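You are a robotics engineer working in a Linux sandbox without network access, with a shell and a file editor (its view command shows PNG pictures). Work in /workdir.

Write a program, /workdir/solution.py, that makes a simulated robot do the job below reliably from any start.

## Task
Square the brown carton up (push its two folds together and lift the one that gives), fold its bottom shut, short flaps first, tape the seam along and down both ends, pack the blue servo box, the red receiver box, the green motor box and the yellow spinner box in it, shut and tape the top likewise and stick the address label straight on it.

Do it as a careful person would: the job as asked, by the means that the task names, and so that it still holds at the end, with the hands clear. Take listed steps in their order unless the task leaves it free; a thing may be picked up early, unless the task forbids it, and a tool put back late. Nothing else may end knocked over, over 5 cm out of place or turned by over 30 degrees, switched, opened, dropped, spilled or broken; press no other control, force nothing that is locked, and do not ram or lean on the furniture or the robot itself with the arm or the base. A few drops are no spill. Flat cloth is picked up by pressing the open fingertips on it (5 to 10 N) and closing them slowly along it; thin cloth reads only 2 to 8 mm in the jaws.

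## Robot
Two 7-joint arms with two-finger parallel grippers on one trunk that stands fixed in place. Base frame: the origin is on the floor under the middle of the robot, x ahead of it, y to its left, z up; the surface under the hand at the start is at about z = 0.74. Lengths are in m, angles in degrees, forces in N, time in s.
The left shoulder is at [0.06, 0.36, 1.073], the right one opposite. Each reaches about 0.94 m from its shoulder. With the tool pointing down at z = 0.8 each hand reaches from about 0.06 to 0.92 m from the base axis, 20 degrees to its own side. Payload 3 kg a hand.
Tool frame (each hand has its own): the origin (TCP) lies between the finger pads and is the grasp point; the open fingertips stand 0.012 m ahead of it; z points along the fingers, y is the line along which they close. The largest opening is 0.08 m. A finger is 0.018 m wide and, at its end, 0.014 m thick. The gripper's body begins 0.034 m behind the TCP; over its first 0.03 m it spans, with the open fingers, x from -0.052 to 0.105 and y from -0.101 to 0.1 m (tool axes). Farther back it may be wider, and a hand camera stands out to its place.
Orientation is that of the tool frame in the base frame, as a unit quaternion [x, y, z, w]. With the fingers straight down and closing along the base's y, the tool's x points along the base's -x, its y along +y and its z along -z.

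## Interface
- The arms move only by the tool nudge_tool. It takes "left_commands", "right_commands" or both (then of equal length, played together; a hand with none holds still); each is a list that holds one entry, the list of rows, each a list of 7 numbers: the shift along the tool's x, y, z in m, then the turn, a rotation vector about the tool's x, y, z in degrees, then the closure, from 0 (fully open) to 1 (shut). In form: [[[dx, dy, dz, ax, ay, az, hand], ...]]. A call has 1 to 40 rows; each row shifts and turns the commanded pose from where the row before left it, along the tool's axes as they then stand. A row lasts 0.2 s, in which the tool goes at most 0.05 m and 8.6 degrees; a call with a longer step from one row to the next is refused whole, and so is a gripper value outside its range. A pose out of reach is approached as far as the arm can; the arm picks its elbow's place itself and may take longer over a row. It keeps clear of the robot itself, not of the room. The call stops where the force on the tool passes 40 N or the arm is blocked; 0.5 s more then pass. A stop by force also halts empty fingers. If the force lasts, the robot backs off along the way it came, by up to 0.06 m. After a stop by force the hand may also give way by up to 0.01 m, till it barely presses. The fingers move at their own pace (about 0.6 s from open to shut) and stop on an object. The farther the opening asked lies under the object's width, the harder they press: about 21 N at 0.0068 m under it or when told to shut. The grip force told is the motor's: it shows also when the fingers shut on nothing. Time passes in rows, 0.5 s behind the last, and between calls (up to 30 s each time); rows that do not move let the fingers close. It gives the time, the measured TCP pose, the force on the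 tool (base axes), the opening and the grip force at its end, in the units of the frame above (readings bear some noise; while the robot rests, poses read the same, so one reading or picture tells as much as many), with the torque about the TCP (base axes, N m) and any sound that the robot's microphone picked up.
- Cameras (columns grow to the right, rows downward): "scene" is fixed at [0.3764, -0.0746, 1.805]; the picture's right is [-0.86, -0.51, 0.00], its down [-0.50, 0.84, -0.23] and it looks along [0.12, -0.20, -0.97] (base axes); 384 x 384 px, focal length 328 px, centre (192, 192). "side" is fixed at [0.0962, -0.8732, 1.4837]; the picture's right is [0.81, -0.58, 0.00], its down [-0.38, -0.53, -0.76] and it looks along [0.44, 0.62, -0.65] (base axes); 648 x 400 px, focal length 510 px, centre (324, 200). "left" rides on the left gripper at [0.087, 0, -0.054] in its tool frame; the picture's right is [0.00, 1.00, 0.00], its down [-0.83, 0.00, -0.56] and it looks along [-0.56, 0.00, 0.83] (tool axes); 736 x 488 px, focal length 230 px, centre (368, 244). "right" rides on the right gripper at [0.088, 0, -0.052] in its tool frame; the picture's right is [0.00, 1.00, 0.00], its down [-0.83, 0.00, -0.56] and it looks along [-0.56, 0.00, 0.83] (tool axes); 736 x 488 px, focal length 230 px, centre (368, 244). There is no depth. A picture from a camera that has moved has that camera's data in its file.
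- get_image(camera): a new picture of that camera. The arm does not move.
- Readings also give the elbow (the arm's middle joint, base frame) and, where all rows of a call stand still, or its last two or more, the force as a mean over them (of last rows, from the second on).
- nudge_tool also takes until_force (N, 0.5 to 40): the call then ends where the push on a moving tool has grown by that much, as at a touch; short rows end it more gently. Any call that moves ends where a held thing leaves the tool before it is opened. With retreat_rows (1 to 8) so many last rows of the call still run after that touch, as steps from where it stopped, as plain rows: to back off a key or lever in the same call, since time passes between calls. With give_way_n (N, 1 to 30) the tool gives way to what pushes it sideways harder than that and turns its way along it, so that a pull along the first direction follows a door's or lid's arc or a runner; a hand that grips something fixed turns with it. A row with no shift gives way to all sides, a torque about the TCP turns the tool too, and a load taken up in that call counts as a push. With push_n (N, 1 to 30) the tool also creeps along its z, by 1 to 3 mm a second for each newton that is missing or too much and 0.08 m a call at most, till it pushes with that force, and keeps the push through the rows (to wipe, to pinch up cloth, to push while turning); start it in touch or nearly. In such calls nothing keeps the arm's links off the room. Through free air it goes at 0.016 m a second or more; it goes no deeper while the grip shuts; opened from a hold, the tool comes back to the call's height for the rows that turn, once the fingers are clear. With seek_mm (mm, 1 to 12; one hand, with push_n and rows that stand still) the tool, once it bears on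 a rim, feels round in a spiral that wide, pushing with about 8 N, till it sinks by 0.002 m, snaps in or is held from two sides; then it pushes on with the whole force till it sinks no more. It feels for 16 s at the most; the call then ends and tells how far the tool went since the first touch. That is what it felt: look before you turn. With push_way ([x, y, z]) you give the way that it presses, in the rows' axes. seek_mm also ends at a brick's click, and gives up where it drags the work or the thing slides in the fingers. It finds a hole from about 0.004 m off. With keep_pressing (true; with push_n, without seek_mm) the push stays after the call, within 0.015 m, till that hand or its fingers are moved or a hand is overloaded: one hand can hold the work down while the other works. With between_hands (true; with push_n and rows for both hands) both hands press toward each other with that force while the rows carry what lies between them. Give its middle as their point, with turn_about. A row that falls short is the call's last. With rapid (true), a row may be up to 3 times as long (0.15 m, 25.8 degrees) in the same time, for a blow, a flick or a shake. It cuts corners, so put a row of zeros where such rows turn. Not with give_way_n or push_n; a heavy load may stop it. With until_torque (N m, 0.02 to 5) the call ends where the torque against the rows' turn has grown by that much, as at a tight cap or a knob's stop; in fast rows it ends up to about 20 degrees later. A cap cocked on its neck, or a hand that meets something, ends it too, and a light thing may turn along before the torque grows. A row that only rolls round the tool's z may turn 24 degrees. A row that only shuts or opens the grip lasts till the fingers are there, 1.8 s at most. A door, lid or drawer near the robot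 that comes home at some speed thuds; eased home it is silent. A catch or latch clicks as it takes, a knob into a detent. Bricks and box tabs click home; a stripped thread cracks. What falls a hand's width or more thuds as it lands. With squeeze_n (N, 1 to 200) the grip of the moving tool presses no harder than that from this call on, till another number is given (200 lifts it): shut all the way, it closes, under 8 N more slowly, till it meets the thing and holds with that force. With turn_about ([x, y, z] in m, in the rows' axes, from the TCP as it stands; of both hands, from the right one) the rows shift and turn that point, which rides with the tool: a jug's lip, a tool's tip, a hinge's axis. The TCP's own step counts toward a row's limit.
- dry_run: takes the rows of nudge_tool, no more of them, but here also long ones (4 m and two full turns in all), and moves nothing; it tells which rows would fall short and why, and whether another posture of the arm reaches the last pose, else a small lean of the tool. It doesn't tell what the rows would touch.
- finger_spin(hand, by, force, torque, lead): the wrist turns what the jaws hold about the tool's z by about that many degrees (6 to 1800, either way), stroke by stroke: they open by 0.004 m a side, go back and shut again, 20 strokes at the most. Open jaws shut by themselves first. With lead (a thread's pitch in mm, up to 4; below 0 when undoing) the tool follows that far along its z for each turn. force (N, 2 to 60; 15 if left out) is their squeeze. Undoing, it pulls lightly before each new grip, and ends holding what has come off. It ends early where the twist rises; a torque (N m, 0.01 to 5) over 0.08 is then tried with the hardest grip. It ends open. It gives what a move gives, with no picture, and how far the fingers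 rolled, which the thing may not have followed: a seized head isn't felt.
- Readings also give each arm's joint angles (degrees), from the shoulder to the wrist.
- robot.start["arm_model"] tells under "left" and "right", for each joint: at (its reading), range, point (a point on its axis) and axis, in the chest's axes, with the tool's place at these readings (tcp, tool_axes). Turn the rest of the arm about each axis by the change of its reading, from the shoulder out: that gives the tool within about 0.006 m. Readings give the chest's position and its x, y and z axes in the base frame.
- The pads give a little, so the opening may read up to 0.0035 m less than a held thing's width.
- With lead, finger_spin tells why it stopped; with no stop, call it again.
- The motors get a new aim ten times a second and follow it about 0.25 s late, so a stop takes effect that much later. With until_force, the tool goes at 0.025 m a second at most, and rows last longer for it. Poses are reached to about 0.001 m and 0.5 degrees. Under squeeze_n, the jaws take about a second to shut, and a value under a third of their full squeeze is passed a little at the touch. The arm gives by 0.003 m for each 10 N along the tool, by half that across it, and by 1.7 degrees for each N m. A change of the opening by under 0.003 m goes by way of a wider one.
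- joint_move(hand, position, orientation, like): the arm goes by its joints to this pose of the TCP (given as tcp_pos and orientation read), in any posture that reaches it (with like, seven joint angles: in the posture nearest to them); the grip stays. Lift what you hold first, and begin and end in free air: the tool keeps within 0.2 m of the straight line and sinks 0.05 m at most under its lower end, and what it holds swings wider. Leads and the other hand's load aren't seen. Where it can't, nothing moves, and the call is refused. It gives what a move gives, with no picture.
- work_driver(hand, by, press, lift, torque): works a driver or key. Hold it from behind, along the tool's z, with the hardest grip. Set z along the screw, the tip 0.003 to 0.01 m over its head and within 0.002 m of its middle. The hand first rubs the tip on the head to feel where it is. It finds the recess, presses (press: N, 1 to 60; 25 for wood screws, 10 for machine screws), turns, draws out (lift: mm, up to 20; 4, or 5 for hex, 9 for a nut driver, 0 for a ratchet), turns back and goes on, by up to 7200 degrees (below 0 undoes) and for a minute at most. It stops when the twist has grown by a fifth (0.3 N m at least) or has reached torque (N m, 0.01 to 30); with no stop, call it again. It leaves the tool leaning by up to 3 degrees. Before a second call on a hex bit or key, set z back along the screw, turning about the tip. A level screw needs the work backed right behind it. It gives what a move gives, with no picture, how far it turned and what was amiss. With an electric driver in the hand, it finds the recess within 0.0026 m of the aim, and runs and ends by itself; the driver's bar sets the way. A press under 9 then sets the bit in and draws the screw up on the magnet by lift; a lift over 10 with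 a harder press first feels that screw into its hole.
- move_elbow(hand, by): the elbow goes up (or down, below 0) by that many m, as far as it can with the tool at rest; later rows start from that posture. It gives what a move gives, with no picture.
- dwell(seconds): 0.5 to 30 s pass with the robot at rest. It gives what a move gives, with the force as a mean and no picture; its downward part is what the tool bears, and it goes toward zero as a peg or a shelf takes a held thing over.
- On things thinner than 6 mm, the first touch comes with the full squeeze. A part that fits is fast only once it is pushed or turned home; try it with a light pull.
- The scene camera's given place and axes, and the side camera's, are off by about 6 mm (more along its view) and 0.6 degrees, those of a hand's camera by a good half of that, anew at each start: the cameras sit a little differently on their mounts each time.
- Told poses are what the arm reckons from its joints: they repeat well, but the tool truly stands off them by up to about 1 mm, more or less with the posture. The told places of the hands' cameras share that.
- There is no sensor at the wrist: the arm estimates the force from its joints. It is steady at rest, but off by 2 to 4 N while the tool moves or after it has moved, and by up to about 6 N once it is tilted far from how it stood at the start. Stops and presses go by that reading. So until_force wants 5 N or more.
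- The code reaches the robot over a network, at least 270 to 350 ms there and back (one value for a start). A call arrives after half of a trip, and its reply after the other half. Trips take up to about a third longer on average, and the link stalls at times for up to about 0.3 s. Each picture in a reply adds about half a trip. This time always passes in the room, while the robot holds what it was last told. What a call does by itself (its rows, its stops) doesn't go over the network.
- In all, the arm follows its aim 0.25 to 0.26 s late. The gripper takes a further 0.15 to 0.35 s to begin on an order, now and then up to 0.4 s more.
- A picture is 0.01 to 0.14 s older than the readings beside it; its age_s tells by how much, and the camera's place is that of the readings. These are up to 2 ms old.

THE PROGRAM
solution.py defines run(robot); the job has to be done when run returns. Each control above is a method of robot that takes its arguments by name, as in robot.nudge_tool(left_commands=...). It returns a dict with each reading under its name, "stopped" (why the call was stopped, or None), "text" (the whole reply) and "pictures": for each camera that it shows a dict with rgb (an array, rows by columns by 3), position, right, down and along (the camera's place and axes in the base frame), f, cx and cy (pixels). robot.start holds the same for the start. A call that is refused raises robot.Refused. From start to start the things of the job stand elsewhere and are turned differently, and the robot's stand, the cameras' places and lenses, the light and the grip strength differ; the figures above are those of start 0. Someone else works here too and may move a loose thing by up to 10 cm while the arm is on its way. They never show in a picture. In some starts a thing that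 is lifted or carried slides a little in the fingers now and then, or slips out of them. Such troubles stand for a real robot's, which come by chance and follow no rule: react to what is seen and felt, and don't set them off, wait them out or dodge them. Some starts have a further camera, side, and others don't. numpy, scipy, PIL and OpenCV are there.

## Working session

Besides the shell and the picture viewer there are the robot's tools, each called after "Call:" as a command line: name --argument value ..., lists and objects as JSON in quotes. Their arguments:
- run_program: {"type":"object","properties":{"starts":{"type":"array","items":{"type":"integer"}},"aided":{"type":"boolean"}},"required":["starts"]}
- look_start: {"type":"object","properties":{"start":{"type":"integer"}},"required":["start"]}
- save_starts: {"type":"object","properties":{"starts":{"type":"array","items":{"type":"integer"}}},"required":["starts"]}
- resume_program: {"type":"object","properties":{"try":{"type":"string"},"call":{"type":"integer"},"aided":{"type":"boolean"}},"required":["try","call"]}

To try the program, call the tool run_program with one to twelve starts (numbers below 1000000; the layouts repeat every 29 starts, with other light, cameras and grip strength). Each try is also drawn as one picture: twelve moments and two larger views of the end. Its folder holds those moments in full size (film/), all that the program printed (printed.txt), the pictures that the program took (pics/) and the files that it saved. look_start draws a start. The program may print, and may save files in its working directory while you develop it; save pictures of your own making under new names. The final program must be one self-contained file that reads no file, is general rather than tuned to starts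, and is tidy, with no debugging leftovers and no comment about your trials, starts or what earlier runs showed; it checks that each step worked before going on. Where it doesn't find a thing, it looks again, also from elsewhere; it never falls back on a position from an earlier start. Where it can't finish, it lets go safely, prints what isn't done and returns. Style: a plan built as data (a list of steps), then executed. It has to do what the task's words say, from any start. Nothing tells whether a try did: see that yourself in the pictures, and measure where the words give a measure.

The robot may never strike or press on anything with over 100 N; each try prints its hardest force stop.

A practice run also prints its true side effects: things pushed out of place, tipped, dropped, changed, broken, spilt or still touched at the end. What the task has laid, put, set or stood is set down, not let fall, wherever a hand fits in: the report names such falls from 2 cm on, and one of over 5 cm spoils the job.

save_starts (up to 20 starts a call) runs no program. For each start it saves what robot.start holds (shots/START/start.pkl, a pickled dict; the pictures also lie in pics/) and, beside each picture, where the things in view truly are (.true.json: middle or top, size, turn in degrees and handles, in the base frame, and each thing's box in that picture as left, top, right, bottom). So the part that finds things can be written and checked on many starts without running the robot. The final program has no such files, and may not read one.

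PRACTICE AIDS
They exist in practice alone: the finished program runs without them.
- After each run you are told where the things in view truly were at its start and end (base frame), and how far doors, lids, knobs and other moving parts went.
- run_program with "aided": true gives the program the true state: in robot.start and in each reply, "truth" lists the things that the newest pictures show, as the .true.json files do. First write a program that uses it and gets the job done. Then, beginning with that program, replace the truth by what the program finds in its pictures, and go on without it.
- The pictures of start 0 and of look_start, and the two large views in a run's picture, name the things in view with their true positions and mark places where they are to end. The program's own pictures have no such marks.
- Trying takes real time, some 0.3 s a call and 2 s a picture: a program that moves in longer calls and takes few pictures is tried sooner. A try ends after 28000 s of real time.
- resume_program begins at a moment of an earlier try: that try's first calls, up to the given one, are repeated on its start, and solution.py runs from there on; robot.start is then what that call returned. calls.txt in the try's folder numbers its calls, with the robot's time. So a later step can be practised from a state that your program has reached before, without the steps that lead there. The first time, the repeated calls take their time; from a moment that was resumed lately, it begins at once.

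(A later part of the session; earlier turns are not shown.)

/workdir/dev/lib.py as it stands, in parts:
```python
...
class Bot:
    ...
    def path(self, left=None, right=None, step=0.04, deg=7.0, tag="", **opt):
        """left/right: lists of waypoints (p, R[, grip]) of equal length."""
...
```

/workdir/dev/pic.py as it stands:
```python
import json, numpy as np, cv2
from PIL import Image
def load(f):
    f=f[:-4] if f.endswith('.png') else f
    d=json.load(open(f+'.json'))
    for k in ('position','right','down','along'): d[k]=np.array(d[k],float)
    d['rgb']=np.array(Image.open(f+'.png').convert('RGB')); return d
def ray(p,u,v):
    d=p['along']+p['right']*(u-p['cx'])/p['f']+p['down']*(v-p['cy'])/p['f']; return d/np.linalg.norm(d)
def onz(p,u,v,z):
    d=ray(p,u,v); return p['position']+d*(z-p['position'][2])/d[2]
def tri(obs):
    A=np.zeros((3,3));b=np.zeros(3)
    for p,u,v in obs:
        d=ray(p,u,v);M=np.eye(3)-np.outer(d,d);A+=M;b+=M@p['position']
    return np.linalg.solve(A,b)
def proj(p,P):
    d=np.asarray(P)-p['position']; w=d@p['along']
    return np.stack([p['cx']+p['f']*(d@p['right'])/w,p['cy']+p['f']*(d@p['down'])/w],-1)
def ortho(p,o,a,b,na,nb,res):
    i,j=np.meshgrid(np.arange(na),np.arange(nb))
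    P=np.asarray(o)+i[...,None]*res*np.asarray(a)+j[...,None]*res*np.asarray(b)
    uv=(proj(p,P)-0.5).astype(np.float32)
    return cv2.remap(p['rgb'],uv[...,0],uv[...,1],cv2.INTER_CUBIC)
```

Call:
run_program --starts '[10,1,2,3,4,5]'

```text
start 10: the program ran to its end; ended at 193 s after 26 calls; force stops 0; side effects: none; picture: runs/032_start10/film.png
truly, at the start (base frame, m): brown carton middle [0.538, -0.269, 0.742], turned -90.0 degrees; blue servo box middle [0.733, -0.023, 0.754], turned -156.0 degrees; brown carton inside top [0.494, -0.269, 0.818], turned -90.0 degrees; red receiver box middle [0.469, -0.076, 0.752], turned -161.0 degrees; green motor box middle [0.393, -0.022, 0.76], turned -1.0 degrees; yellow spinner box middle [0.595, -0.012, 0.758], turned 171.0 degrees; address label middle [0.743, -0.144, 0.815], turned -90.0 degrees; brown carton back bottom flap middle [0.449, -0.419, 0.751], turned to 0.0 degrees (shut 90.0, open 0.0); brown carton back wall middle [0.538, -0.419, 0.751], turned to 178.0 degrees (shut 90.0, open 0.0); brown carton back top flap middle [0.627, -0.419, 0.751], turned to 0.0 degrees (shut 90.0, open 0.0); grey sock middle [0.705, 0.126, 0.771], its own corners (two of the hem, then the upper outer ends) [[0.659, 0.146, 0.743], [0.695, 0.106, 0.754], [0.713, 0.134, 0.741], [0.73, 0.181, 0.742]], the middle of its top edge [0.713, 0.139, 0.83], 22% lying open; red tape gun middle [0.582, -0.66, 0.769], turned 10.0 degrees; grey sock middle [0.561, 0.13, 0.769], its own corners (two of the hem, then the upper outer ends) [[0.535, 0.095, 0.745], [0.59, 0.147, 0.749], [0.548, 0.166, 0.75], [0.593, 0.171, 0.75]], the middle of its top edge [0.559, 0.091, 0.775], 21% lying open; brown carton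 front bottom flap middle [0.449, -0.269, 0.742], turned to 0.0 degrees (shut 90.0, open 0.0); brown carton left bottom flap middle [0.453, -0.239, 0.748], turned to 0.0 degrees (shut 90.0, open 0.0); brown carton left wall middle [0.538, -0.239, 0.748], turned to 2.0 degrees (shut 90.0, open 0.0)
truly, at the end (base frame, m): brown carton middle [0.538, -0.269, 0.742], turned -90.0 degrees; blue servo box middle [0.733, -0.023, 0.754], turned -156.0 degrees; brown carton inside top [0.494, -0.269, 0.818], turned -90.0 degrees; red receiver box middle [0.469, -0.076, 0.752], turned -161.0 degrees; green motor box middle [0.393, -0.022, 0.76], turned -1.0 degrees; yellow spinner box middle [0.595, -0.012, 0.758], turned 171.0 degrees; address label middle [0.743, -0.144, 0.815], turned -90.0 degrees; brown carton left wall middle [0.538, -0.239, 0.748], turned to 2.0 degrees (shut 90.0, open 0.0); brown carton left bottom flap middle [0.453, -0.239, 0.748], turned to 0.0 degrees (shut 90.0, open 0.0); brown carton front bottom flap middle [0.449, -0.269, 0.742], turned to 0.0 degrees (shut 90.0, open 0.0); brown carton left top flap middle [0.623, -0.239, 0.748], turned to 0.0 degrees (shut 90.0, open 0.0); brown carton front top flap middle [0.627, -0.269, 0.742], turned to 0.0 degrees (shut 90.0, open 0.0); brown carton back wall middle [0.538, -0.419, 0.751], turned to 178.0 degrees (shut 90.0, open 0.0); brown carton back bottom flap middle [0.449, -0.419, 0.751], turned to 0.0 degrees (shut 90.0, open 0.0); label feeder middle [0.769, -0.144, 0.777], turned -90.0 degrees; brown carton back top flap middle [0.627, -0.419, 0.751], turned to 0.0 degrees (shut 90.0, open 0.0)
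truly, parts that move: brown carton back bottom flap turns from 90 (shut) to 0 (open) degrees: 0 at the start, 0 to 0 on the way, 0 at the end; brown carton back wall turns from 90 (shut) to 0 (open) degrees: 178 at the start, 178 to 178 on the way, 178 at the end; brown carton back top flap turns from 90 (shut) to 0 (open) degrees: 0 at the start, 0 to 0 on the way, 0 at the end; brown carton front bottom flap turns from 90 (shut) to 0 (open) degrees: 0 at the start, 0 to 0 on the way, 0 at the end; brown carton left bottom flap turns from 90 (shut) to 0 (open) degrees: 0 at the start, 0 to 0 on the way, 0 at the end; brown carton left wall turns from 90 (shut) to 0 (open) degrees: 2 at the start, 2 to 2 on the way, 2 at the end; brown carton left top flap turns from 90 (shut) to 0 (open) degrees: 0 at the start, 0 to 0 on the way, 0 at the end; brown carton front top flap turns from 90 (shut) to 0 (open) degrees: 0 at the start, 0 to 0 on the way, 0 at the end
[1] t4 |L 500,6,1143 e0,-1,1 F-4,-0,-0 w80.0 |R 501,-200,1051 e1,1,1 F-0,1,-1 w56.0
(array([ 0.5011, -0.1995,  1.0507]), array([[-1.      ,  0.      ,  0.      ],
       [ 0.      ,  0.999998, -0.002   ],
       [-0.      , -0.002   , -0.999998]]))
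[3] t8 |R 501,-200,1050 e1,0,0 F1,1,-1 w56.0
(array([ 0.5008, -0.2   ,  1.0504]), array([[ 0.00282985, -0.999995  , -0.00141242],
       [-0.999995  , -0.00282785, -0.00141642],
       [ 0.00141242,  0.00141642, -0.999998  ]]))
[5] t14 |R 500,-199,1051 e0,1,1 F0,1,-0 w56.0
(array([ 0.5   , -0.1992,  1.0507]), array([[-3.00089126e-06,  9.99999000e-01, -1.41442008e-03],
       [ 9.99990997e-01, -3.00089126e-06, -4.24326025e-03],
       [-4.24326025e-03, -1.41442008e-03, -9.99989997e-01]]))
[7] t24 |R 500,-199,1051 e0,1,1 F1,2,2 w56.0
[8] t33 |R 500,-199,1050 e0,1,0 F-0,2,1 w56.0
[9] t42 |R 500,-199,1050 e0,1,0 F2,1,1 w56.0
[10] t50 |R 501,-199,1050 e1,1,0 F-1,1,0 w56.0
[11] t59 |R 500,-199,1051 e0,1,1 F-0,1,1 w56.0
[12] t68 |R 500,-199,1051 e0,1,1 F1,0,1 w56.0
[13] t77 |R 501,-199,1050 e1,1,0 F-0,1,1 w56.0
[14] t86 |R 501,-199,1050 e1,1,0 F0,1,1 w56.0
[15] t95 |R 500,-199,1051 e0,1,1 F-0,0,1 w56.0
[16] t104 |R 501,-199,1051 e1,1,1 F-0,0,1 w56.0
[17] t112 |R 501,-199,1051 e1,1,1 F0,1,1 w56.0
[18] t121 |R 500,-199,1051 e0,1,1 F1,1,1 w56.0
[19] t130 |R 500,-199,1050 e0,1,0 F-0,1,1 w56.0
[20] t139 |R 500,-199,1051 e0,1,1 F-1,1,1 w56.0
[21] t148 |R 500,-199,1051 e0,1,1 F0,0,1 w56.0
[22] t157 |R 500,-199,1050 e0,1,0 F-0,1,1 w56.0
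[23] t166 |R 500,-199,1051 e0,1,1 F-0,1,0 w56.0
[24] t175 |R 501,-199,1051 e1,1,1 F1,1,0 w56.0
[25] t184 |R 500,-200,1050 e0,1,0 F-0,0,1 w56.0
[26] t192 |R 501,-199,1051 e1,1,1 F0,2,1 w56.0

start 1: the program ran to its end; ended at 192 s after 26 calls; force stops 0; side effects: none; picture: runs/032_start1/film.png
truly, at the start (base frame, m): brown carton middle [0.538, -0.269, 0.742], turned -90.0 degrees; blue servo box middle [0.547, -0.08, 0.754], turned -88.0 degrees; brown carton inside top [0.494, -0.269, 0.818], turned -90.0 degrees; red receiver box middle [0.746, -0.027, 0.752], turned 109.0 degrees; green motor box middle [0.644, 0.008, 0.76], turned -89.0 degrees; yellow spinner box middle [0.544, 0.011, 0.758], turned -60.0 degrees; address label middle [0.743, -0.144, 0.815], turned -90.0 degrees; brown carton back wall middle [0.538, -0.419, 0.751], turned to 178.0 degrees (shut 90.0, open 0.0); grey sock middle [0.561, 0.13, 0.769], its own corners (two of the hem, then the upper outer ends) [[0.535, 0.095, 0.745], [0.59, 0.147, 0.749], [0.548, 0.166, 0.75], [0.593, 0.171, 0.75]], the middle of its top edge [0.559, 0.091, 0.775], 21% lying open; brown carton back bottom flap middle [0.449, -0.419, 0.751], turned to 0.0 degrees (shut 90.0, open 0.0); brown carton right wall middle [0.538, -0.449, 0.744], turned to 2.0 degrees (shut 90.0, open 0.0); brown carton back top flap middle [0.627, -0.419, 0.751], turned to 0.0 degrees (shut 90.0, open 0.0); brown carton right bottom flap middle [0.453, -0.449, 0.744], turned to -0.0 degrees (shut 90.0, open 0.0); brown carton right top flap middle [0.623, -0.449, 0.744], turned to -0.0 degrees (shut 90.0, open 0.0); brown carton left wall middle [0.538, -0.239, 0.748], turned to 2.0 degrees (shut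 90.0, open 0.0); grey sock middle [0.705, 0.126, 0.771], its own corners (two of the hem, then the upper outer ends) [[0.659, 0.146, 0.743], [0.695, 0.106, 0.754], [0.713, 0.134, 0.741], [0.73, 0.181, 0.742]], the middle of its top edge [0.713, 0.139, 0.83], 22% lying open
truly, at the end (base frame, m): blue servo box middle [0.547, -0.08, 0.754], turned -88.0 degrees; brown carton inside top [0.494, -0.269, 0.818], turned -90.0 degrees; red receiver box middle [0.746, -0.027, 0.752], turned 109.0 degrees; green motor box middle [0.644, 0.008, 0.76], turned -89.0 degrees; yellow spinner box middle [0.544, 0.011, 0.758], turned -60.0 degrees; address label middle [0.743, -0.144, 0.815], turned -90.0 degrees; brown carton left wall middle [0.538, -0.239, 0.748], turned to 2.0 degrees (shut 90.0, open 0.0); brown carton left bottom flap middle [0.453, -0.239, 0.748], turned to 0.0 degrees (shut 90.0, open 0.0); brown carton front bottom flap middle [0.449, -0.269, 0.742], turned to 0.0 degrees (shut 90.0, open 0.0); brown carton left top flap middle [0.623, -0.239, 0.748], turned to 0.0 degrees (shut 90.0, open 0.0); brown carton front top flap middle [0.627, -0.269, 0.742], turned to 0.0 degrees (shut 90.0, open 0.0); brown carton back wall middle [0.538, -0.419, 0.751], turned to 178.0 degrees (shut 90.0, open 0.0); brown carton back bottom flap middle [0.449, -0.419, 0.751], turned to 0.0 degrees (shut 90.0, open 0.0); label feeder middle [0.769, -0.144, 0.777], turned -90.0 degrees; brown carton back top flap middle [0.627, -0.419, 0.751], turned to 0.0 degrees (shut 90.0, open 0.0); brown carton right wall middle [0.538, -0.449, 0.744], turned to 2.0 degrees (shut 90.0, open 0.0)
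truly, parts that move: brown carton back wall turns from 90 (shut) to 0 (open) degrees: 178 at the start, 178 to 178 on the way, 178 at the end; brown carton back bottom flap turns from 90 (shut) to 0 (open) degrees: 0 at the start, 0 to 0 on the way, 0 at the end; brown carton right wall turns from 90 (shut) to 0 (open) degrees: 2 at the start, 2 to 2 on the way, 2 at the end; brown carton back top flap turns from 90 (shut) to 0 (open) degrees: 0 at the start, 0 to 0 on the way, 0 at the end; brown carton right bottom flap turns from 90 (shut) to 0 (open) degrees: -0 at the start, -0 to -0 on the way, -0 at the end; brown carton right top flap turns from 90 (shut) to 0 (open) degrees: -0 at the start, -0 to -0 on the way, -0 at the end; brown carton left wall turns from 90 (shut) to 0 (open) degrees: 2 at the start, 2 to 2 on the way, 2 at the end; brown carton left bottom flap turns from 90 (shut) to 0 (open) degrees: 0 at the start, 0 to 0 on the way, 0 at the end
[1] t4 |L 500,6,1142 e-0,-0,0 F1,1,-1 w80.0 |R 499,-199,1050 e-1,1,-0 F1,0,0 w56.0
(array([ 0.4992, -0.1994,  1.0495]), array([[-9.999980e-01,  1.999996e-06,  1.999996e-03],
       [-1.999996e-06,  9.999980e-01, -1.999996e-03],
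       [-1.999996e-03, -1.999996e-03, -9.999960e-01]]))
[3] t8 |R 500,-200,1050 e-0,0,-0 F-1,-1,2 w56.0
(array([ 0.4997, -0.1996,  1.0499]), array([[ 0.        , -1.        ,  0.        ],
       [-0.999996  ,  0.        , -0.00282885],
       [ 0.00282885,  0.        , -0.999996  ]]))
[5] t14 |R 500,-200,1049 e-1,0,-1 F1,1,0 w56.0
(array([ 0.4995, -0.1996,  1.0494]), array([[ 2.82884300e-03,  9.99995999e-01, -4.00119236e-06],
       [ 9.99991998e-01, -2.82884300e-03, -2.82884300e-03],
       [-2.82884300e-03,  4.00119236e-06, -9.99995999e-01]]))
[7] t24 |R 500,-199,1050 e-1,1,-0 F0,2,3 w56.0
[8] t32 |R 500,-200,1049 e-1,0,-1 F1,1,1 w56.0
[9] t41 |R 499,-199,1049 e-1,1,-1 F1,-1,2 w56.0
[10] t50 |R 499,-200,1050 e-1,0,-0 F1,1,2 w56.0
[11] t59 |R 500,-200,1050 e-1,0,-0 F0,1,-0 w56.0
[12] t68 |R 500,-200,1049 e-0,0,-1 F1,2,1 w56.0
[13] t77 |R 500,-200,1050 e-0,0,0 F1,1,2 w56.0
[14] t86 |R 500,-199,1050 e0,1,-0 F0,2,1 w56.0
[15] t94 |R 499,-199,1050 e-1,1,-0 F-0,1,1 w56.0
[16] t103 |R 500,-199,1050 e-0,1,-0 F-0,0,2 w56.0
[17] t112 |R 500,-199,1050 e-1,1,0 F-1,1,1 w56.0
[18] t121 |R 500,-200,1049 e0,0,-1 F1,1,2 w56.0
[19] t130 |R 500,-199,1050 e-1,1,0 F0,-0,3 w56.0
[20] t139 |R 500,-200,1049 e-0,0,-1 F0,0,2 w56.0
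[21] t148 |R 500,-199,1049 e0,1,-1 F-1,-0,1 w56.0
[22] t156 |R 500,-199,1049 e0,1,-1 F0,1,2 w56.0
[23] t165 |R 500,-199,1050 e0,1,-0 F1,1,2 w56.0
[24] t174 |R 499,-199,1050 e-1,1,0 F-0,-1,3 w56.0
[25] t183 |R 500,-200,1049 e0,0,-1 F-1,0,-0 w56.0
[26] t192 |R 499,-200,1049 e-1,0,-1 F0,-0,2 w56.0

start 2: the program ran to its end; ended at 194 s after 26 calls; force stops 0; side effects: none; picture: runs/032_start2/film.png
truly, at the start (base frame, m): brown carton middle [0.495, -0.365, 0.742], turned -102.0 degrees; blue servo box middle [0.445, -0.037, 0.754], turned 117.0 degrees; brown carton inside top [0.451, -0.356, 0.818], turned -102.0 degrees; red receiver box middle [0.423, -0.156, 0.752], turned 101.0 degrees; green motor box middle [0.53, -0.148, 0.76], turned -72.0 degrees; yellow spinner box middle [0.638, -0.076, 0.758], turned -167.0 degrees; address label middle [0.737, -0.165, 0.815], turned -93.0 degrees; brown carton back wall middle [0.465, -0.512, 0.751], turned to 178.0 degrees (shut 90.0, open 0.0); brown carton back bottom flap middle [0.378, -0.494, 0.751], turned to 0.0 degrees (shut 90.0, open 0.0); brown carton back top flap middle [0.552, -0.53, 0.751], turned to 0.0 degrees (shut 90.0, open 0.0); grey sock middle [0.561, 0.08, 0.769], its own corners (two of the hem, then the upper outer ends) [[0.535, 0.045, 0.745], [0.59, 0.097, 0.749], [0.548, 0.116, 0.75], [0.593, 0.121, 0.75]], the middle of its top edge [0.559, 0.041, 0.775], 21% lying open; grey sock middle [0.705, 0.076, 0.771], its own corners (two of the hem, then the upper outer ends) [[0.659, 0.096, 0.743], [0.695, 0.056, 0.754], [0.713, 0.084, 0.741], [0.73, 0.131, 0.742]], the middle of its top edge [0.713, 0.089, 0.83], 22% lying open; brown carton front bottom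 flap middle [0.408, -0.348, 0.742], turned to 0.0 degrees (shut 90.0, open 0.0); brown carton left bottom flap middle [0.417, -0.319, 0.748], turned to 0.0 degrees (shut 90.0, open 0.0); label feeder middle [0.763, -0.167, 0.777], turned -93.0 degrees; brown carton left wall middle [0.501, -0.336, 0.748], turned to 2.0 degrees (shut 90.0, open 0.0)
truly, at the end (base frame, m): brown carton middle [0.495, -0.365, 0.742], turned -102.0 degrees; blue servo box middle [0.445, -0.037, 0.754], turned 117.0 degrees; brown carton inside top [0.451, -0.356, 0.818], turned -102.0 degrees; red receiver box middle [0.423, -0.156, 0.752], turned 101.0 degrees; green motor box middle [0.53, -0.148, 0.76], turned -72.0 degrees; yellow spinner box middle [0.638, -0.076, 0.758], turned -167.0 degrees; address label middle [0.737, -0.165, 0.815], turned -93.0 degrees; brown carton left wall middle [0.501, -0.336, 0.748], turned to 2.0 degrees (shut 90.0, open 0.0); brown carton left bottom flap middle [0.417, -0.319, 0.748], turned to 0.0 degrees (shut 90.0, open 0.0); brown carton left top flap middle [0.584, -0.353, 0.748], turned to 0.0 degrees (shut 90.0, open 0.0); brown carton front bottom flap middle [0.408, -0.348, 0.742], turned to 0.0 degrees (shut 90.0, open 0.0); brown carton front top flap middle [0.582, -0.383, 0.742], turned to 0.0 degrees (shut 90.0, open 0.0); label feeder middle [0.763, -0.167, 0.777], turned -93.0 degrees; grey sock middle [0.561, 0.08, 0.769], its own corners (two of the hem, then the upper outer ends) [[0.535, 0.045, 0.745], [0.59, 0.097, 0.749], [0.548, 0.116, 0.75], [0.593, 0.121, 0.75]], the middle of its top edge [0.559, 0.041, 0.775], 21% lying open; yellow polishing cloth middle [0.383, 0.101, 0.763], its own corners [[0.463, 0.125, 0.743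], [0.442, 0.051, 0.75], [0.402, 0.046, 0.741], [0.357, 0.184, 0.742]], 22% lying open; grey sock middle [0.705, 0.076, 0.771], its own corners (two of the hem, then the upper outer ends) [[0.659, 0.096, 0.743], [0.695, 0.056, 0.754], [0.713, 0.084, 0.741], [0.73, 0.131, 0.742]], the middle of its top edge [0.713, 0.089, 0.83], 22% lying open
truly, parts that move: brown carton back wall turns from 90 (shut) to 0 (open) degrees: 178 at the start, 178 to 178 on the way, 178 at the end; brown carton back bottom flap turns from 90 (shut) to 0 (open) degrees: 0 at the start, 0 to 0 on the way, 0 at the end; brown carton back top flap turns from 90 (shut) to 0 (open) degrees: 0 at the start, 0 to 0 on the way, 0 at the end; brown carton front bottom flap turns from 90 (shut) to 0 (open) degrees: 0 at the start, 0 to 0 on the way, 0 at the end; brown carton left bottom flap turns from 90 (shut) to 0 (open) degrees: 0 at the start, 0 to 0 on the way, 0 at the end; brown carton left wall turns from 90 (shut) to 0 (open) degrees: 2 at the start, 2 to 2 on the way, 2 at the end; brown carton left top flap turns from 90 (shut) to 0 (open) degrees: 0 at the start, 0 to 0 on the way, 0 at the end; brown carton front top flap turns from 90 (shut) to 0 (open) degrees: 0 at the start, 0 to 0 on the way, 0 at the end
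[1] t4 |L 500,6,1142 e0,-0,0 F1,-2,-4 w80.0 |R 499,-201,1050 e-1,-1,-0 F-0,0,3 w56.0
(array([ 0.4994, -0.2009,  1.0496]), array([[-0.99999   , -0.00400198, -0.00199599],
       [-0.00399798,  0.99999   , -0.00200399],
       [ 0.00200399, -0.00199599, -0.999996  ]]))
[3] t8 |R 500,-200,1049 e-0,-0,-1 F1,1,2 w56.0
(array([ 0.4997, -0.2004,  1.0494]), array([[ 2.82884300e-03, -9.99991998e-01, -2.82884300e-03],
       [-9.99995999e-01, -2.82884300e-03, -4.00119236e-06],
       [-4.00119236e-06,  2.82884300e-03, -9.99995999e-01]]))
[5] t15 |R 499,-200,1049 e-1,0,-1 F0,2,2 w56.0
(array([ 0.4994, -0.2   ,  1.0492]), array([[-0.00141742,  0.99999501, -0.00282484],
       [ 0.99999501,  0.00140943, -0.00282884],
       [-0.00282484, -0.00282884, -0.99999201]]))
[7] t24 |R 500,-200,1049 e-0,-0,-1 F1,-1,3 w56.0
[8] t33 |R 499,-200,1050 e-1,0,-0 F2,-1,3 w56.0
[9] t42 |R 499,-200,1050 e-1,-0,-0 F-1,1,2 w56.0
[10] t51 |R 500,-200,1050 e-0,0,-0 F-1,1,4 w56.0
[11] t60 |R 499,-200,1049 e-1,-0,-1 F-0,1,2 w56.0
[12] t69 |R 499,-200,1050 e-1,0,-0 F-3,1,3 w56.0
[13] t78 |R 499,-200,1050 e-1,0,-0 F-0,-0,3 w56.0
[14] t86 |R 500,-200,1050 e-0,-0,-0 F1,-1,2 w56.0
[15] t95 |R 499,-200,1050 e-1,0,-0 F0,1,3 w56.0
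[16] t104 |R 499,-200,1050 e-1,0,-0 F-0,0,2 w56.0
[17] t113 |R 499,-200,1049 e-1,0,-1 F0,-0,1 w56.0
[18] t122 |R 499,-200,1049 e-1,-0,-1 F-1,0,2 w56.0
[19] t131 |R 499,-201,1050 e-1,-1,-0 F0,1,3 w56.0
[20] t140 |R 500,-200,1050 e-0,0,-0 F-1,2,2 w56.0
[21] t149 |R 500,-200,1049 e0,0,-1 F-2,0,1 w56.0
[22] t158 |R 499,-200,1049 e-1,-0,-1 F0,2,3 w56.0
[23] t167 |R 500,-199,1050 e-1,1,-0 F-2,1,2 w56.0
[24] t176 |R 499,-200,1050 e-1,0,-0 F0,-1,2 w56.0
[25] t185 |R 500,-200,1050 e-0,-0,-0 F-0,-0,3 w56.0
[26] t194 |R 500,-200,1049 e-0,-0,-1 F0,0,3 w56.0

start 3: the program ran to its end; ended at 191 s after 26 calls; force stops 0; side effects: none; picture: runs/032_start3/film.png
truly, at the start (base frame, m): brown carton middle [0.533, -0.408, 0.742], turned -81.0 degrees; blue servo box middle [0.564, -0.119, 0.754], turned -90.0 degrees; brown carton inside top [0.488, -0.416, 0.818], turned -81.0 degrees; red receiver box middle [0.469, -0.09, 0.752], turned -98.0 degrees; green motor box middle [0.561, -0.216, 0.76], turned -92.0 degrees; yellow spinner box middle [0.681, -0.257, 0.758], turned 176.0 degrees; address label middle [0.764, -0.154, 0.815], turned -104.0 degrees; brown carton back bottom flap middle [0.469, -0.571, 0.751], turned to 0.0 degrees (shut 90.0, open 0.0); brown carton right bottom flap middle [0.477, -0.6, 0.744], turned to -0.0 degrees (shut 90.0, open 0.0); brown carton front bottom flap middle [0.445, -0.423, 0.742], turned to 0.0 degrees (shut 90.0, open 0.0); brown carton back wall middle [0.556, -0.556, 0.751], turned to 178.0 degrees (shut 90.0, open 0.0); brown carton left bottom flap middle [0.444, -0.392, 0.748], turned to 0.0 degrees (shut 90.0, open 0.0); brown carton right wall middle [0.561, -0.586, 0.744], turned to 2.0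 degrees (shut 90.0, open 0.0); brown carton left wall middle [0.528, -0.379, 0.748], turned to 2.0 degrees (shut 90.0, open 0.0); yellow polishing cloth middle [0.383, 0.051, 0.763], its own corners [[0.463, 0.075, 0.743], [0.442, 0.001, 0.75], [0.402, -0.004, 0.741], [0.357, 0.134, 0.742]], 22% lying open; brown carton back top flap middle [0.644, -0.542, 0.751], turned to 0.0 degrees (shut 90.0, open 0.0)
truly, at the end (base frame, m): brown carton middle [0.533, -0.408, 0.742], turned -81.0 degrees; blue servo box middle [0.564, -0.119, 0.754], turned -90.0 degrees; brown carton inside top [0.488, -0.416, 0.818], turned -81.0 degrees; red receiver box middle [0.469, -0.09, 0.752], turned -98.0 degrees; green motor box middle [0.561, -0.216, 0.76], turned -92.0 degrees; yellow spinner box middle [0.681, -0.257, 0.758], turned 176.0 degrees; address label middle [0.764, -0.154, 0.815], turned -104.0 degrees; brown carton left wall middle [0.528, -0.379, 0.748], turned to 2.0 degrees (shut 90.0, open 0.0); brown carton left top flap middle [0.612, -0.365, 0.748], turned to 0.0 degrees (shut 90.0, open 0.0); brown carton left bottom flap middle [0.444, -0.392, 0.748], turned to 0.0 degrees (shut 90.0, open 0.0); grey sock middle [0.561, 0.03, 0.769], its own corners (two of the hem, then the upper outer ends) [[0.535, -0.005, 0.745], [0.59, 0.047, 0.749], [0.548, 0.066, 0.75], [0.593, 0.071, 0.75]], the middle of its top edge [0.559, -0.009, 0.775], 21% lying open; brown carton front top flap middle [0.62, -0.394, 0.742], turned to 0.0 degrees (shut 90.0, open 0.0); brown carton front bottom flap middle [0.445, -0.423, 0.742], turned to 0.0 degrees (shut 90.0, open 0.0); yellow polishing cloth middle [0.383, 0.051, 0.763], its own corners [[0.463, 0.075, 0.743], [0.442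, 0.001, 0.75], [0.402, -0.004, 0.741], [0.357, 0.134, 0.742]], 22% lying open; label feeder middle [0.789, -0.16, 0.777], turned -104.0 degrees; grey sock middle [0.705, 0.026, 0.771], its own corners (two of the hem, then the upper outer ends) [[0.659, 0.046, 0.743], [0.695, 0.006, 0.754], [0.713, 0.034, 0.741], [0.73, 0.081, 0.742]], the middle of its top edge [0.713, 0.039, 0.83], 22% lying open
truly, parts that move: brown carton back bottom flap turns from 90 (shut) to 0 (open) degrees: 0 at the start, 0 to 0 on the way, 0 at the end; brown carton right bottom flap turns from 90 (shut) to 0 (open) degrees: -0 at the start, -0 to -0 on the way, -0 at the end; brown carton front bottom flap turns from 90 (shut) to 0 (open) degrees: 0 at the start, 0 to 0 on the way, 0 at the end; brown carton back wall turns from 90 (shut) to 0 (open) degrees: 178 at the start, 178 to 178 on the way, 178 at the end; brown carton left bottom flap turns from 90 (shut) to 0 (open) degrees: 0 at the start, 0 to 0 on the way, 0 at the end; brown carton right wall turns from 90 (shut) to 0 (open) degrees: 2 at the start, 2 to 2 on the way, 2 at the end; brown carton left wall turns from 90 (shut) to 0 (open) degrees: 2 at the start, 2 to 2 on the way, 2 at the end; brown carton back top flap turns from 90 (shut) to 0 (open) degrees: 0 at the start, 0 to 0 on the way, 0 at the end
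[1] t4 |L 500,7,1143 e0,0,1 F-3,1,0 w80.0 |R 500,-200,1049 e0,-0,-1 F-1,-4,2 w55.9
(array([ 0.5001, -0.2001,  1.0493]), array([[-9.999980e-01,  1.999996e-03, -1.999996e-06],
       [ 1.999996e-03,  9.999960e-01, -1.999996e-03],
       [-1.999996e-06, -1.999996e-03, -9.999980e-01]]))
[3] t8 |R 500,-200,1050 e0,0,-0 F0,-1,2 w55.9
(array([ 0.5002, -0.1997,  1.0496]), array([[ 1.00030109e-06, -9.99999000e-01, -1.41442574e-03],
       [-9.99999000e-01,  1.00030109e-06, -1.41442574e-03],
       [ 1.41442574e-03,  1.41442574e-03, -9.99997999e-01]]))
[5] t14 |R 500,-200,1049 e-0,0,-1 F0,-2,0 w55.9
(array([ 0.4998, -0.1996,  1.0492]), array([[ 0.        ,  1.        ,  0.        ],
       [ 0.999996  ,  0.        , -0.00282885],
       [-0.00282885,  0.        , -0.999996  ]]))
[7] t24 |R 500,-200,1049 e0,0,-1 F-0,-2,1 w55.9
[8] t32 |R 500,-199,1050 e0,1,-0 F-1,-2,1 w55.9
[9] t41 |R 500,-200,1049 e-0,0,-1 F0,-3,0 w55.9
[10] t50 |R 500,-199,1049 e-0,1,-1 F-1,-3,4 w55.9
[11] t59 |R 500,-200,1049 e0,1,-1 F1,-2,2 w55.9
[12] t68 |R 500,-200,1049 e-0,1,-1 F1,-4,2 w55.9
[13] t76 |R 500,-200,1049 e-0,0,-1 F-1,-2,4 w55.9
[14] t85 |R 500,-199,1050 e-0,1,0 F-2,-0,2 w55.9
[15] t94 |R 500,-199,1049 e-0,1,-1 F1,-2,3 w55.9
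[16] t103 |R 500,-200,1049 e-0,0,-1 F1,-2,2 w55.9
[17] t112 |R 500,-199,1049 e0,1,-1 F-1,-3,2 w55.9
[18] t120 |R 500,-200,1049 e0,0,-1 F-0,-3,1 w55.9
[19] t129 |R 500,-200,1049 e-0,1,-1 F-1,-3,2 w55.9
[20] t138 |R 500,-199,1050 e0,1,-0 F-1,-3,1 w55.9
[21] t147 |R 500,-200,1050 e-0,0,-0 F1,-1,1 w55.9
[22] t156 |R 500,-200,1049 e-0,0,-1 F1,0,1 w55.9
[23] t165 |R 500,-200,1050 e0,1,-0 F2,-3,2 w55.9
[24] t174 |R 500,-199,1050 e0,1,-0 F-1,-3,3 w55.9
[25] t182 |R 500,-199,1050 e-0,1,-0 F1,-2,1 w55.9
[26] t191 |R 500,-199,1049 e0,1,-1 F-0,-1,0 w55.9

start 4: the program ran to its end; ended at 191 s after 26 calls; force stops 0; side effects: none; picture: runs/032_start4/film.png
truly, at the start (base frame, m): blue servo box middle [0.671, -0.114, 0.754], turned 22.0 degrees; brown carton inside top [0.49, -0.384, 0.818], turned -77.0 degrees; red receiver box middle [0.479, -0.192, 0.752], turned -135.0 degrees; green motor box middle [0.59, -0.209, 0.76], turned 124.0 degrees; yellow spinner box middle [0.547, -0.111, 0.758], turned -78.0 degrees; address label middle [0.767, -0.169, 0.815], turned -92.0 degrees; brown carton left bottom flap middle [0.444, -0.364, 0.748], turned to 0.0 degrees (shut 90.0, open 0.0); brown carton front bottom flap middle [0.447, -0.394, 0.742], turned to 0.0 degrees (shut 90.0, open 0.0); brown carton back bottom flap middle [0.481, -0.54, 0.751], turned to 0.0 degrees (shut 90.0, open 0.0); brown carton left wall middle [0.527, -0.345, 0.748], turned to 2.0 degrees (shut 90.0, open 0.0); brown carton back wall middle [0.568, -0.52, 0.751], turned to 178.0 degrees (shut 90.0, open 0.0); red terry cloth middle [0.627, 0.204, 0.76], its own corners [[0.617, 0.229, 0.743], [0.731, 0.228, 0.743], [0.74, 0.2, 0.743], [0.545, 0.27, 0.743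]], 26% lying open
truly, at the end (base frame, m): brown carton middle [0.534, -0.374, 0.742], turned -77.0 degrees; blue servo box middle [0.671, -0.114, 0.754], turned 22.0 degrees; brown carton inside top [0.49, -0.384, 0.818], turned -77.0 degrees; red receiver box middle [0.479, -0.192, 0.752], turned -135.0 degrees; green motor box middle [0.59, -0.209, 0.76], turned 124.0 degrees; yellow spinner box middle [0.547, -0.111, 0.758], turned -78.0 degrees; address label middle [0.767, -0.169, 0.815], turned -92.0 degrees; brown carton left wall middle [0.527, -0.345, 0.748], turned to 2.0 degrees (shut 90.0, open 0.0); brown carton left top flap middle [0.61, -0.325, 0.748], turned to 0.0 degrees (shut 90.0, open 0.0); brown carton left bottom flap middle [0.444, -0.364, 0.748], turned to 0.0 degrees (shut 90.0, open 0.0); brown carton front top flap middle [0.62, -0.354, 0.742], turned to 0.0 degrees (shut 90.0, open 0.0); brown carton front bottom flap middle [0.447, -0.394, 0.742], turned to 0.0 degrees (shut 90.0, open 0.0); grey sock middle [0.561, 0.03, 0.769], its own corners (two of the hem, then the upper outer ends) [[0.535, -0.005, 0.745], [0.59, 0.047, 0.749], [0.548, 0.066, 0.75], [0.593, 0.071, 0.75]], the middle of its top edge [0.559, -0.009, 0.775], 21% lying open; yellow polishing cloth middle [0.383, 0.051, 0.763], its own corners [[0.463, 0.075, 0.743], [0.442, 0.001, 0.75], [0.402, -0.004, 0.741], [0.357, 0.134, 0.742]], 22% lying open; label feeder middle [0.793, -0.17, 0.777], turned -92.0 degrees; grey sock middle [0.705, 0.026, 0.771], its own corners (two of the hem, then the upper outer ends) [[0.659, 0.046, 0.743], [0.695, 0.006, 0.754], [0.713, 0.034, 0.741], [0.73, 0.081, 0.742]], the middle of its top edge [0.713, 0.039, 0.83], 22% lying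 open
truly, parts that move: brown carton left bottom flap turns from 90 (shut) to 0 (open) degrees: 0 at the start, 0 to 0 on the way, 0 at the end; brown carton front bottom flap turns from 90 (shut) to 0 (open) degrees: 0 at the start, 0 to 0 on the way, 0 at the end; brown carton back bottom flap turns from 90 (shut) to 0 (open) degrees: 0 at the start, 0 to 0 on the way, 0 at the end; brown carton left wall turns from 90 (shut) to 0 (open) degrees: 2 at the start, 2 to 2 on the way, 2 at the end; brown carton back wall turns from 90 (shut) to 0 (open) degrees: 178 at the start, 178 to 178 on the way, 178 at the end; brown carton left top flap turns from 90 (shut) to 0 (open) degrees: 0 at the start, 0 to 0 on the way, 0 at the end; brown carton front top flap turns from 90 (shut) to 0 (open) degrees: 0 at the start, 0 to 0 on the way, 0 at the end
[1] t4 |L 500,6,1141 e-0,-0,-0 F-1,-2,-2 w80.0 |R 500,-200,1050 e0,0,-0 F0,-0,1 w56.0
(array([ 0.5004, -0.1997,  1.0497]), array([[-1.      ,  0.      ,  0.      ],
       [ 0.      ,  0.999998, -0.002   ],
       [-0.      , -0.002   , -0.999998]]))
[3] t8 |R 500,-200,1050 e0,0,-0 F0,-0,1 w56.0
(array([ 0.5004, -0.1999,  1.0496]), array([[ 0.00282985, -0.999995  , -0.00141242],
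       [-0.999995  , -0.00282785, -0.00141642],
       [ 0.00141242,  0.00141642, -0.999998  ]]))
[5] t14 |R 501,-200,1049 e1,0,-1 F0,0,1 w56.0
(array([ 0.5007, -0.1997,  1.0492]), array([[-0.00141442,  0.999998  , -0.00141243],
       [ 0.999998  ,  0.00141243, -0.00141442],
       [-0.00141243, -0.00141442, -0.999998  ]]))
[7] t24 |R 500,-200,1050 e0,-0,-0 F1,0,2 w56.0
[8] t32 |R 501,-199,1049 e1,1,-1 F0,-0,2 w56.0
[9] t41 |R 500,-200,1050 e0,0,-0 F1,0,2 w56.0
[10] t50 |R 500,-200,1050 e0,-0,-0 F1,-0,2 w56.0
[11] t59 |R 501,-200,1050 e1,0,-0 F0,-0,2 w56.0
[12] t68 |R 501,-200,1050 e1,0,0 F1,1,2 w56.0
[13] t76 |R 500,-200,1049 e0,0,-1 F-0,0,2 w56.0
[14] t85 |R 500,-200,1050 e0,-0,-0 F1,1,3 w56.0
[15] t94 |R 501,-200,1050 e1,1,0 F0,-0,2 w56.0
[16] t103 |R 500,-200,1049 e0,-0,-1 F-0,-1,1 w56.0
[17] t112 |R 501,-199,1050 e1,1,-0 F-0,-1,2 w56.0
[18] t121 |R 500,-200,1049 e-0,0,-1 F1,1,1 w56.0
[19] t129 |R 501,-200,1049 e1,0,-1 F1,0,2 w56.0
[20] t138 |R 501,-199,1050 e1,1,-0 F-0,0,2 w56.0
[21] t147 |R 501,-200,1049 e1,0,-1 F0,-0,3 w56.0
[22] t156 |R 501,-200,1050 e1,0,-0 F1,-0,1 w56.0
[23] t165 |R 500,-200,1050 e0,0,-0 F1,0,2 w56.0
[24] t174 |R 500,-199,1050 e0,1,-0 F0,0,2 w56.0
[25] t182 |R 501,-200,1050 e1,0,0 F0,-1,2 w56.0
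[26] t191 |R 500,-200,1050 e0,0,-0 F1,1,2 w56.0

start 5: the program ran to its end; ended at 192 s after 26 calls; force stops 0; side effects: none; picture: runs/032_start5/film.png
truly, at the start (base frame, m): brown carton middle [0.648, -0.225, 0.742], turned -104.0 degrees; blue servo box middle [0.595, -0.014, 0.754], turned 16.0 degrees; brown carton inside top [0.605, -0.214, 0.818], turned -104.0 degrees; red receiver box middle [0.506, -0.01, 0.752], turned -116.0 degrees; green motor box middle [0.744, -0.047, 0.76], turned -10.0 degrees; yellow spinner box middle [0.812, -0.287, 0.758], turned -15.0 degrees; address label middle [0.884, -0.134, 0.815], turned -70.0 degrees; yellow polishing cloth middle [0.483, 0.151, 0.763], its own corners [[0.563, 0.175, 0.743], [0.542, 0.101, 0.75], [0.502, 0.095, 0.741], [0.457, 0.234, 0.742]], 22% lying open; brown carton back bottom flap middle [0.525, -0.349, 0.751], turned to 0.0 degrees (shut 90.0, open 0.0); grey sock middle [0.661, 0.13, 0.769], its own corners (two of the hem, then the upper outer ends) [[0.635, 0.094, 0.745], [0.69, 0.146, 0.749], [0.648, 0.165, 0.75], [0.693, 0.171, 0.75]], the middle of its top edge [0.659, 0.091, 0.775], 21% lying open; brown carton right bottom flap middle [0.522, -0.379, 0.744], turned to -0.0 degrees (shut 90.0, open 0.0); brown carton back wall middle [0.612, -0.371, 0.751], turned to 178.0 degrees (shut 90.0, open 0.0); brown carton right wall middle [0.604, -0.4, 0.744], turned to 2.0 degrees (shut 90.0, open 0.0); brown carton left bottom flap middle [0.573, -0.175, 0.748], turned to 0.0 degrees (shut 90.0, open 0.0); brown carton front bottom flap middle [0.562, -0.204, 0.742], turned to 0.0 degrees (shut 90.0, open 0.0); brown carton right top flap middle [0.687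, -0.421, 0.744], turned to -0.0 degrees (shut 90.0, open 0.0)
truly, at the end (base frame, m): blue servo box middle [0.595, -0.014, 0.754], turned 16.0 degrees; brown carton inside top [0.605, -0.214, 0.818], turned -104.0 degrees; red receiver box middle [0.506, -0.01, 0.752], turned -116.0 degrees; green motor box middle [0.744, -0.047, 0.76], turned -10.0 degrees; yellow spinner box middle [0.812, -0.287, 0.758], turned -15.0 degrees; address label middle [0.884, -0.134, 0.815], turned -70.0 degrees; brown carton left bottom flap middle [0.573, -0.175, 0.748], turned to 0.0 degrees (shut 90.0, open 0.0); brown carton front bottom flap middle [0.562, -0.204, 0.742], turned to 0.0 degrees (shut 90.0, open 0.0); brown carton back bottom flap middle [0.525, -0.349, 0.751], turned to 0.0 degrees (shut 90.0, open 0.0); brown carton left wall middle [0.655, -0.196, 0.748], turned to 2.0 degrees (shut 90.0, open 0.0); brown carton right bottom flap middle [0.522, -0.379, 0.744], turned to -0.0 degrees (shut 90.0, open 0.0); brown carton back wall middle [0.612, -0.371, 0.751], turned to 178.0 degrees (shut 90.0, open 0.0); brown carton right wall middle [0.604, -0.4, 0.744], turned to 2.0 degrees (shut 90.0, open 0.0); brown carton left top flap middle [0.738, -0.217, 0.748], turned to 0.0 degrees (shut 90.0, open 0.0); brown carton front top flap middle [0.734, -0.247, 0.742], turned to 0.0 degrees (shut 90.0, open 0.0); yellow polishing cloth middle [0.483, 0.151, 0.763], its own corners [[0.563, 0.175, 0.743], [0.542, 0.101, 0.75], [0.502, 0.095, 0.741], [0.457, 0.234, 0.742]], 22% lying open
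truly, parts that move: brown carton back bottom flap turns from 90 (shut) to 0 (open) degrees: 0 at the start, 0 to 0 on the way, 0 at the end; brown carton right bottom flap turns from 90 (shut) to 0 (open) degrees: -0 at the start, -0 to -0 on the way, -0 at the end; brown carton back wall turns from 90 (shut) to 0 (open) degrees: 178 at the start, 178 to 178 on the way, 178 at the end; brown carton right wall turns from 90 (shut) to 0 (open) degrees: 2 at the start, 2 to 2 on the way, 2 at the end; brown carton left bottom flap turns from 90 (shut) to 0 (open) degrees: 0 at the start, 0 to 0 on the way, 0 at the end; brown carton front bottom flap turns from 90 (shut) to 0 (open) degrees: 0 at the start, 0 to 0 on the way, 0 at the end; brown carton right top flap turns from 90 (shut) to 0 (open) degrees: -0 at the start, -0 to -0 on the way, -0 at the end; brown carton left wall turns from 90 (shut) to 0 (open) degrees: 2 at the start, 2 to 2 on the way, 2 at the end
[1] t4 |L 500,7,1142 e-0,0,0 F6,2,0 w80.0 |R 501,-199,1051 e1,1,1 F-2,-1,-2 w56.0
(array([ 0.501 , -0.1994,  1.0508]), array([[-9.999980e-01,  1.999996e-06,  1.999996e-03],
       [-1.999996e-06,  9.999980e-01, -1.999996e-03],
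       [-1.999996e-03, -1.999996e-03, -9.999960e-01]]))
[3] t8 |R 501,-199,1051 e1,1,1 F-2,0,-1 w56.0
(array([ 0.5009, -0.1993,  1.0508]), array([[ 0.00282985, -0.999995  , -0.00141242],
       [-0.999995  , -0.00282785, -0.00141642],
       [ 0.00141242,  0.00141642, -0.999998  ]]))
[5] t14 |R 501,-200,1050 e1,0,0 F-1,-1,-1 w56.0
(array([ 0.5011, -0.1998,  1.0504]), array([[ 1.41342403e-03,  9.99999001e-01, -1.99777248e-06],
       [ 9.99995006e-01, -1.41342403e-03, -2.82684806e-03],
       [-2.82684806e-03,  1.99777248e-06, -9.99996004e-01]]))
[7] t23 |R 501,-199,1051 e1,1,1 F-2,0,1 w56.0
[8] t32 |R 500,-200,1050 e-0,0,0 F-2,0,1 w56.0
[9] t41 |R 501,-200,1050 e1,1,0 F-0,-1,0 w56.0
[10] t50 |R 501,-199,1050 e1,1,0 F-2,-1,0 w56.0
[11] t59 |R 500,-199,1050 e0,1,0 F-1,0,1 w56.0
[12] t68 |R 500,-200,1050 e0,1,-0 F-2,-0,0 w56.0
[13] t76 |R 500,-200,1051 e0,1,1 F-0,0,0 w56.0
[14] t85 |R 500,-200,1050 e0,0,0 F-2,-1,0 w56.0
[15] t94 |R 501,-199,1050 e1,1,0 F-1,0,0 w56.0
[16] t103 |R 500,-200,1050 e0,0,0 F-1,0,1 w56.0
[17] t112 |R 500,-200,1050 e0,1,0 F-2,-0,-0 w56.0
[18] t121 |R 500,-199,1050 e0,1,0 F-1,-0,-0 w56.0
[19] t130 |R 500,-200,1050 e0,1,-0 F-1,-2,0 w56.0
[20] t138 |R 500,-200,1050 e0,1,0 F-2,0,1 w56.0
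[21] t147 |R 501,-199,1050 e1,1,0 F-2,-0,-0 w56.0
[22] t156 |R 501,-200,1050 e1,0,0 F-0,-0,0 w56.0
[23] t165 |R 501,-200,1050 e1,0,0 F-2,0,1 w56.0
[24] t174 |R 500,-199,1051 e0,1,1 F-1,0,-0 w56.0
[25] t183 |R 500,-199,1050 e0,1,0 F-2,-1,1 w56.0
[26] t192 |R 500,-199,1051 e0,1,1 F-1,-1,2 w56.0
```

```bash
cd /workdir; ls runs/032_start10/pics; python - <<'E'
import sys,glob; sys.path.insert(0,'dev')
from pic import *
fs=sorted(glob.glob('runs/032_start10/pics/*left.png'))[-3:]
outs=[]
for f in fs:
    p=load(f); print(p['position'])
    P=np.array([0.5005,-0.1996,1.0506]); res=0.0004
    im=ortho(p,P+[-0.13,0,0.2],[1,0,0],[0,0,-1],650,580,res).copy()
    for k in range(-13,14):
        u=int(round((k*0.01+0.13)/res)); cv2.line(im,(u,0),(u,580),(255,0,0) if k%5==0 else (255,255,0),1) if k%5==0 else cv2.line(im,(u,495),(u,505),(255,0,0),1)
    for k in range(-3,21):
        v=int(round((0.2-k*0.01)/res)); cv2.line(im,(0,v),(650,v),(255,0,0),1) if k%5==0 else cv2.line(im,(320,v),(330,v),(255,0,0),1)
    outs.append(im)
Image.fromarray(np.hstack(outs)).save('/tmp/m.png')
E
```

```text
000_left.json
000_left.png
000_right.json
000_right.png
000_scene.json
000_scene.png
000_side.json
000_side.png
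002_left.json
002_left.png
005_left.json
005_left.png
008_left.json
008_left.png
[0.5    0.0993 1.0997]
[0.5    0.0991 1.0997]
[0.4998 0.0995 1.0998]
```

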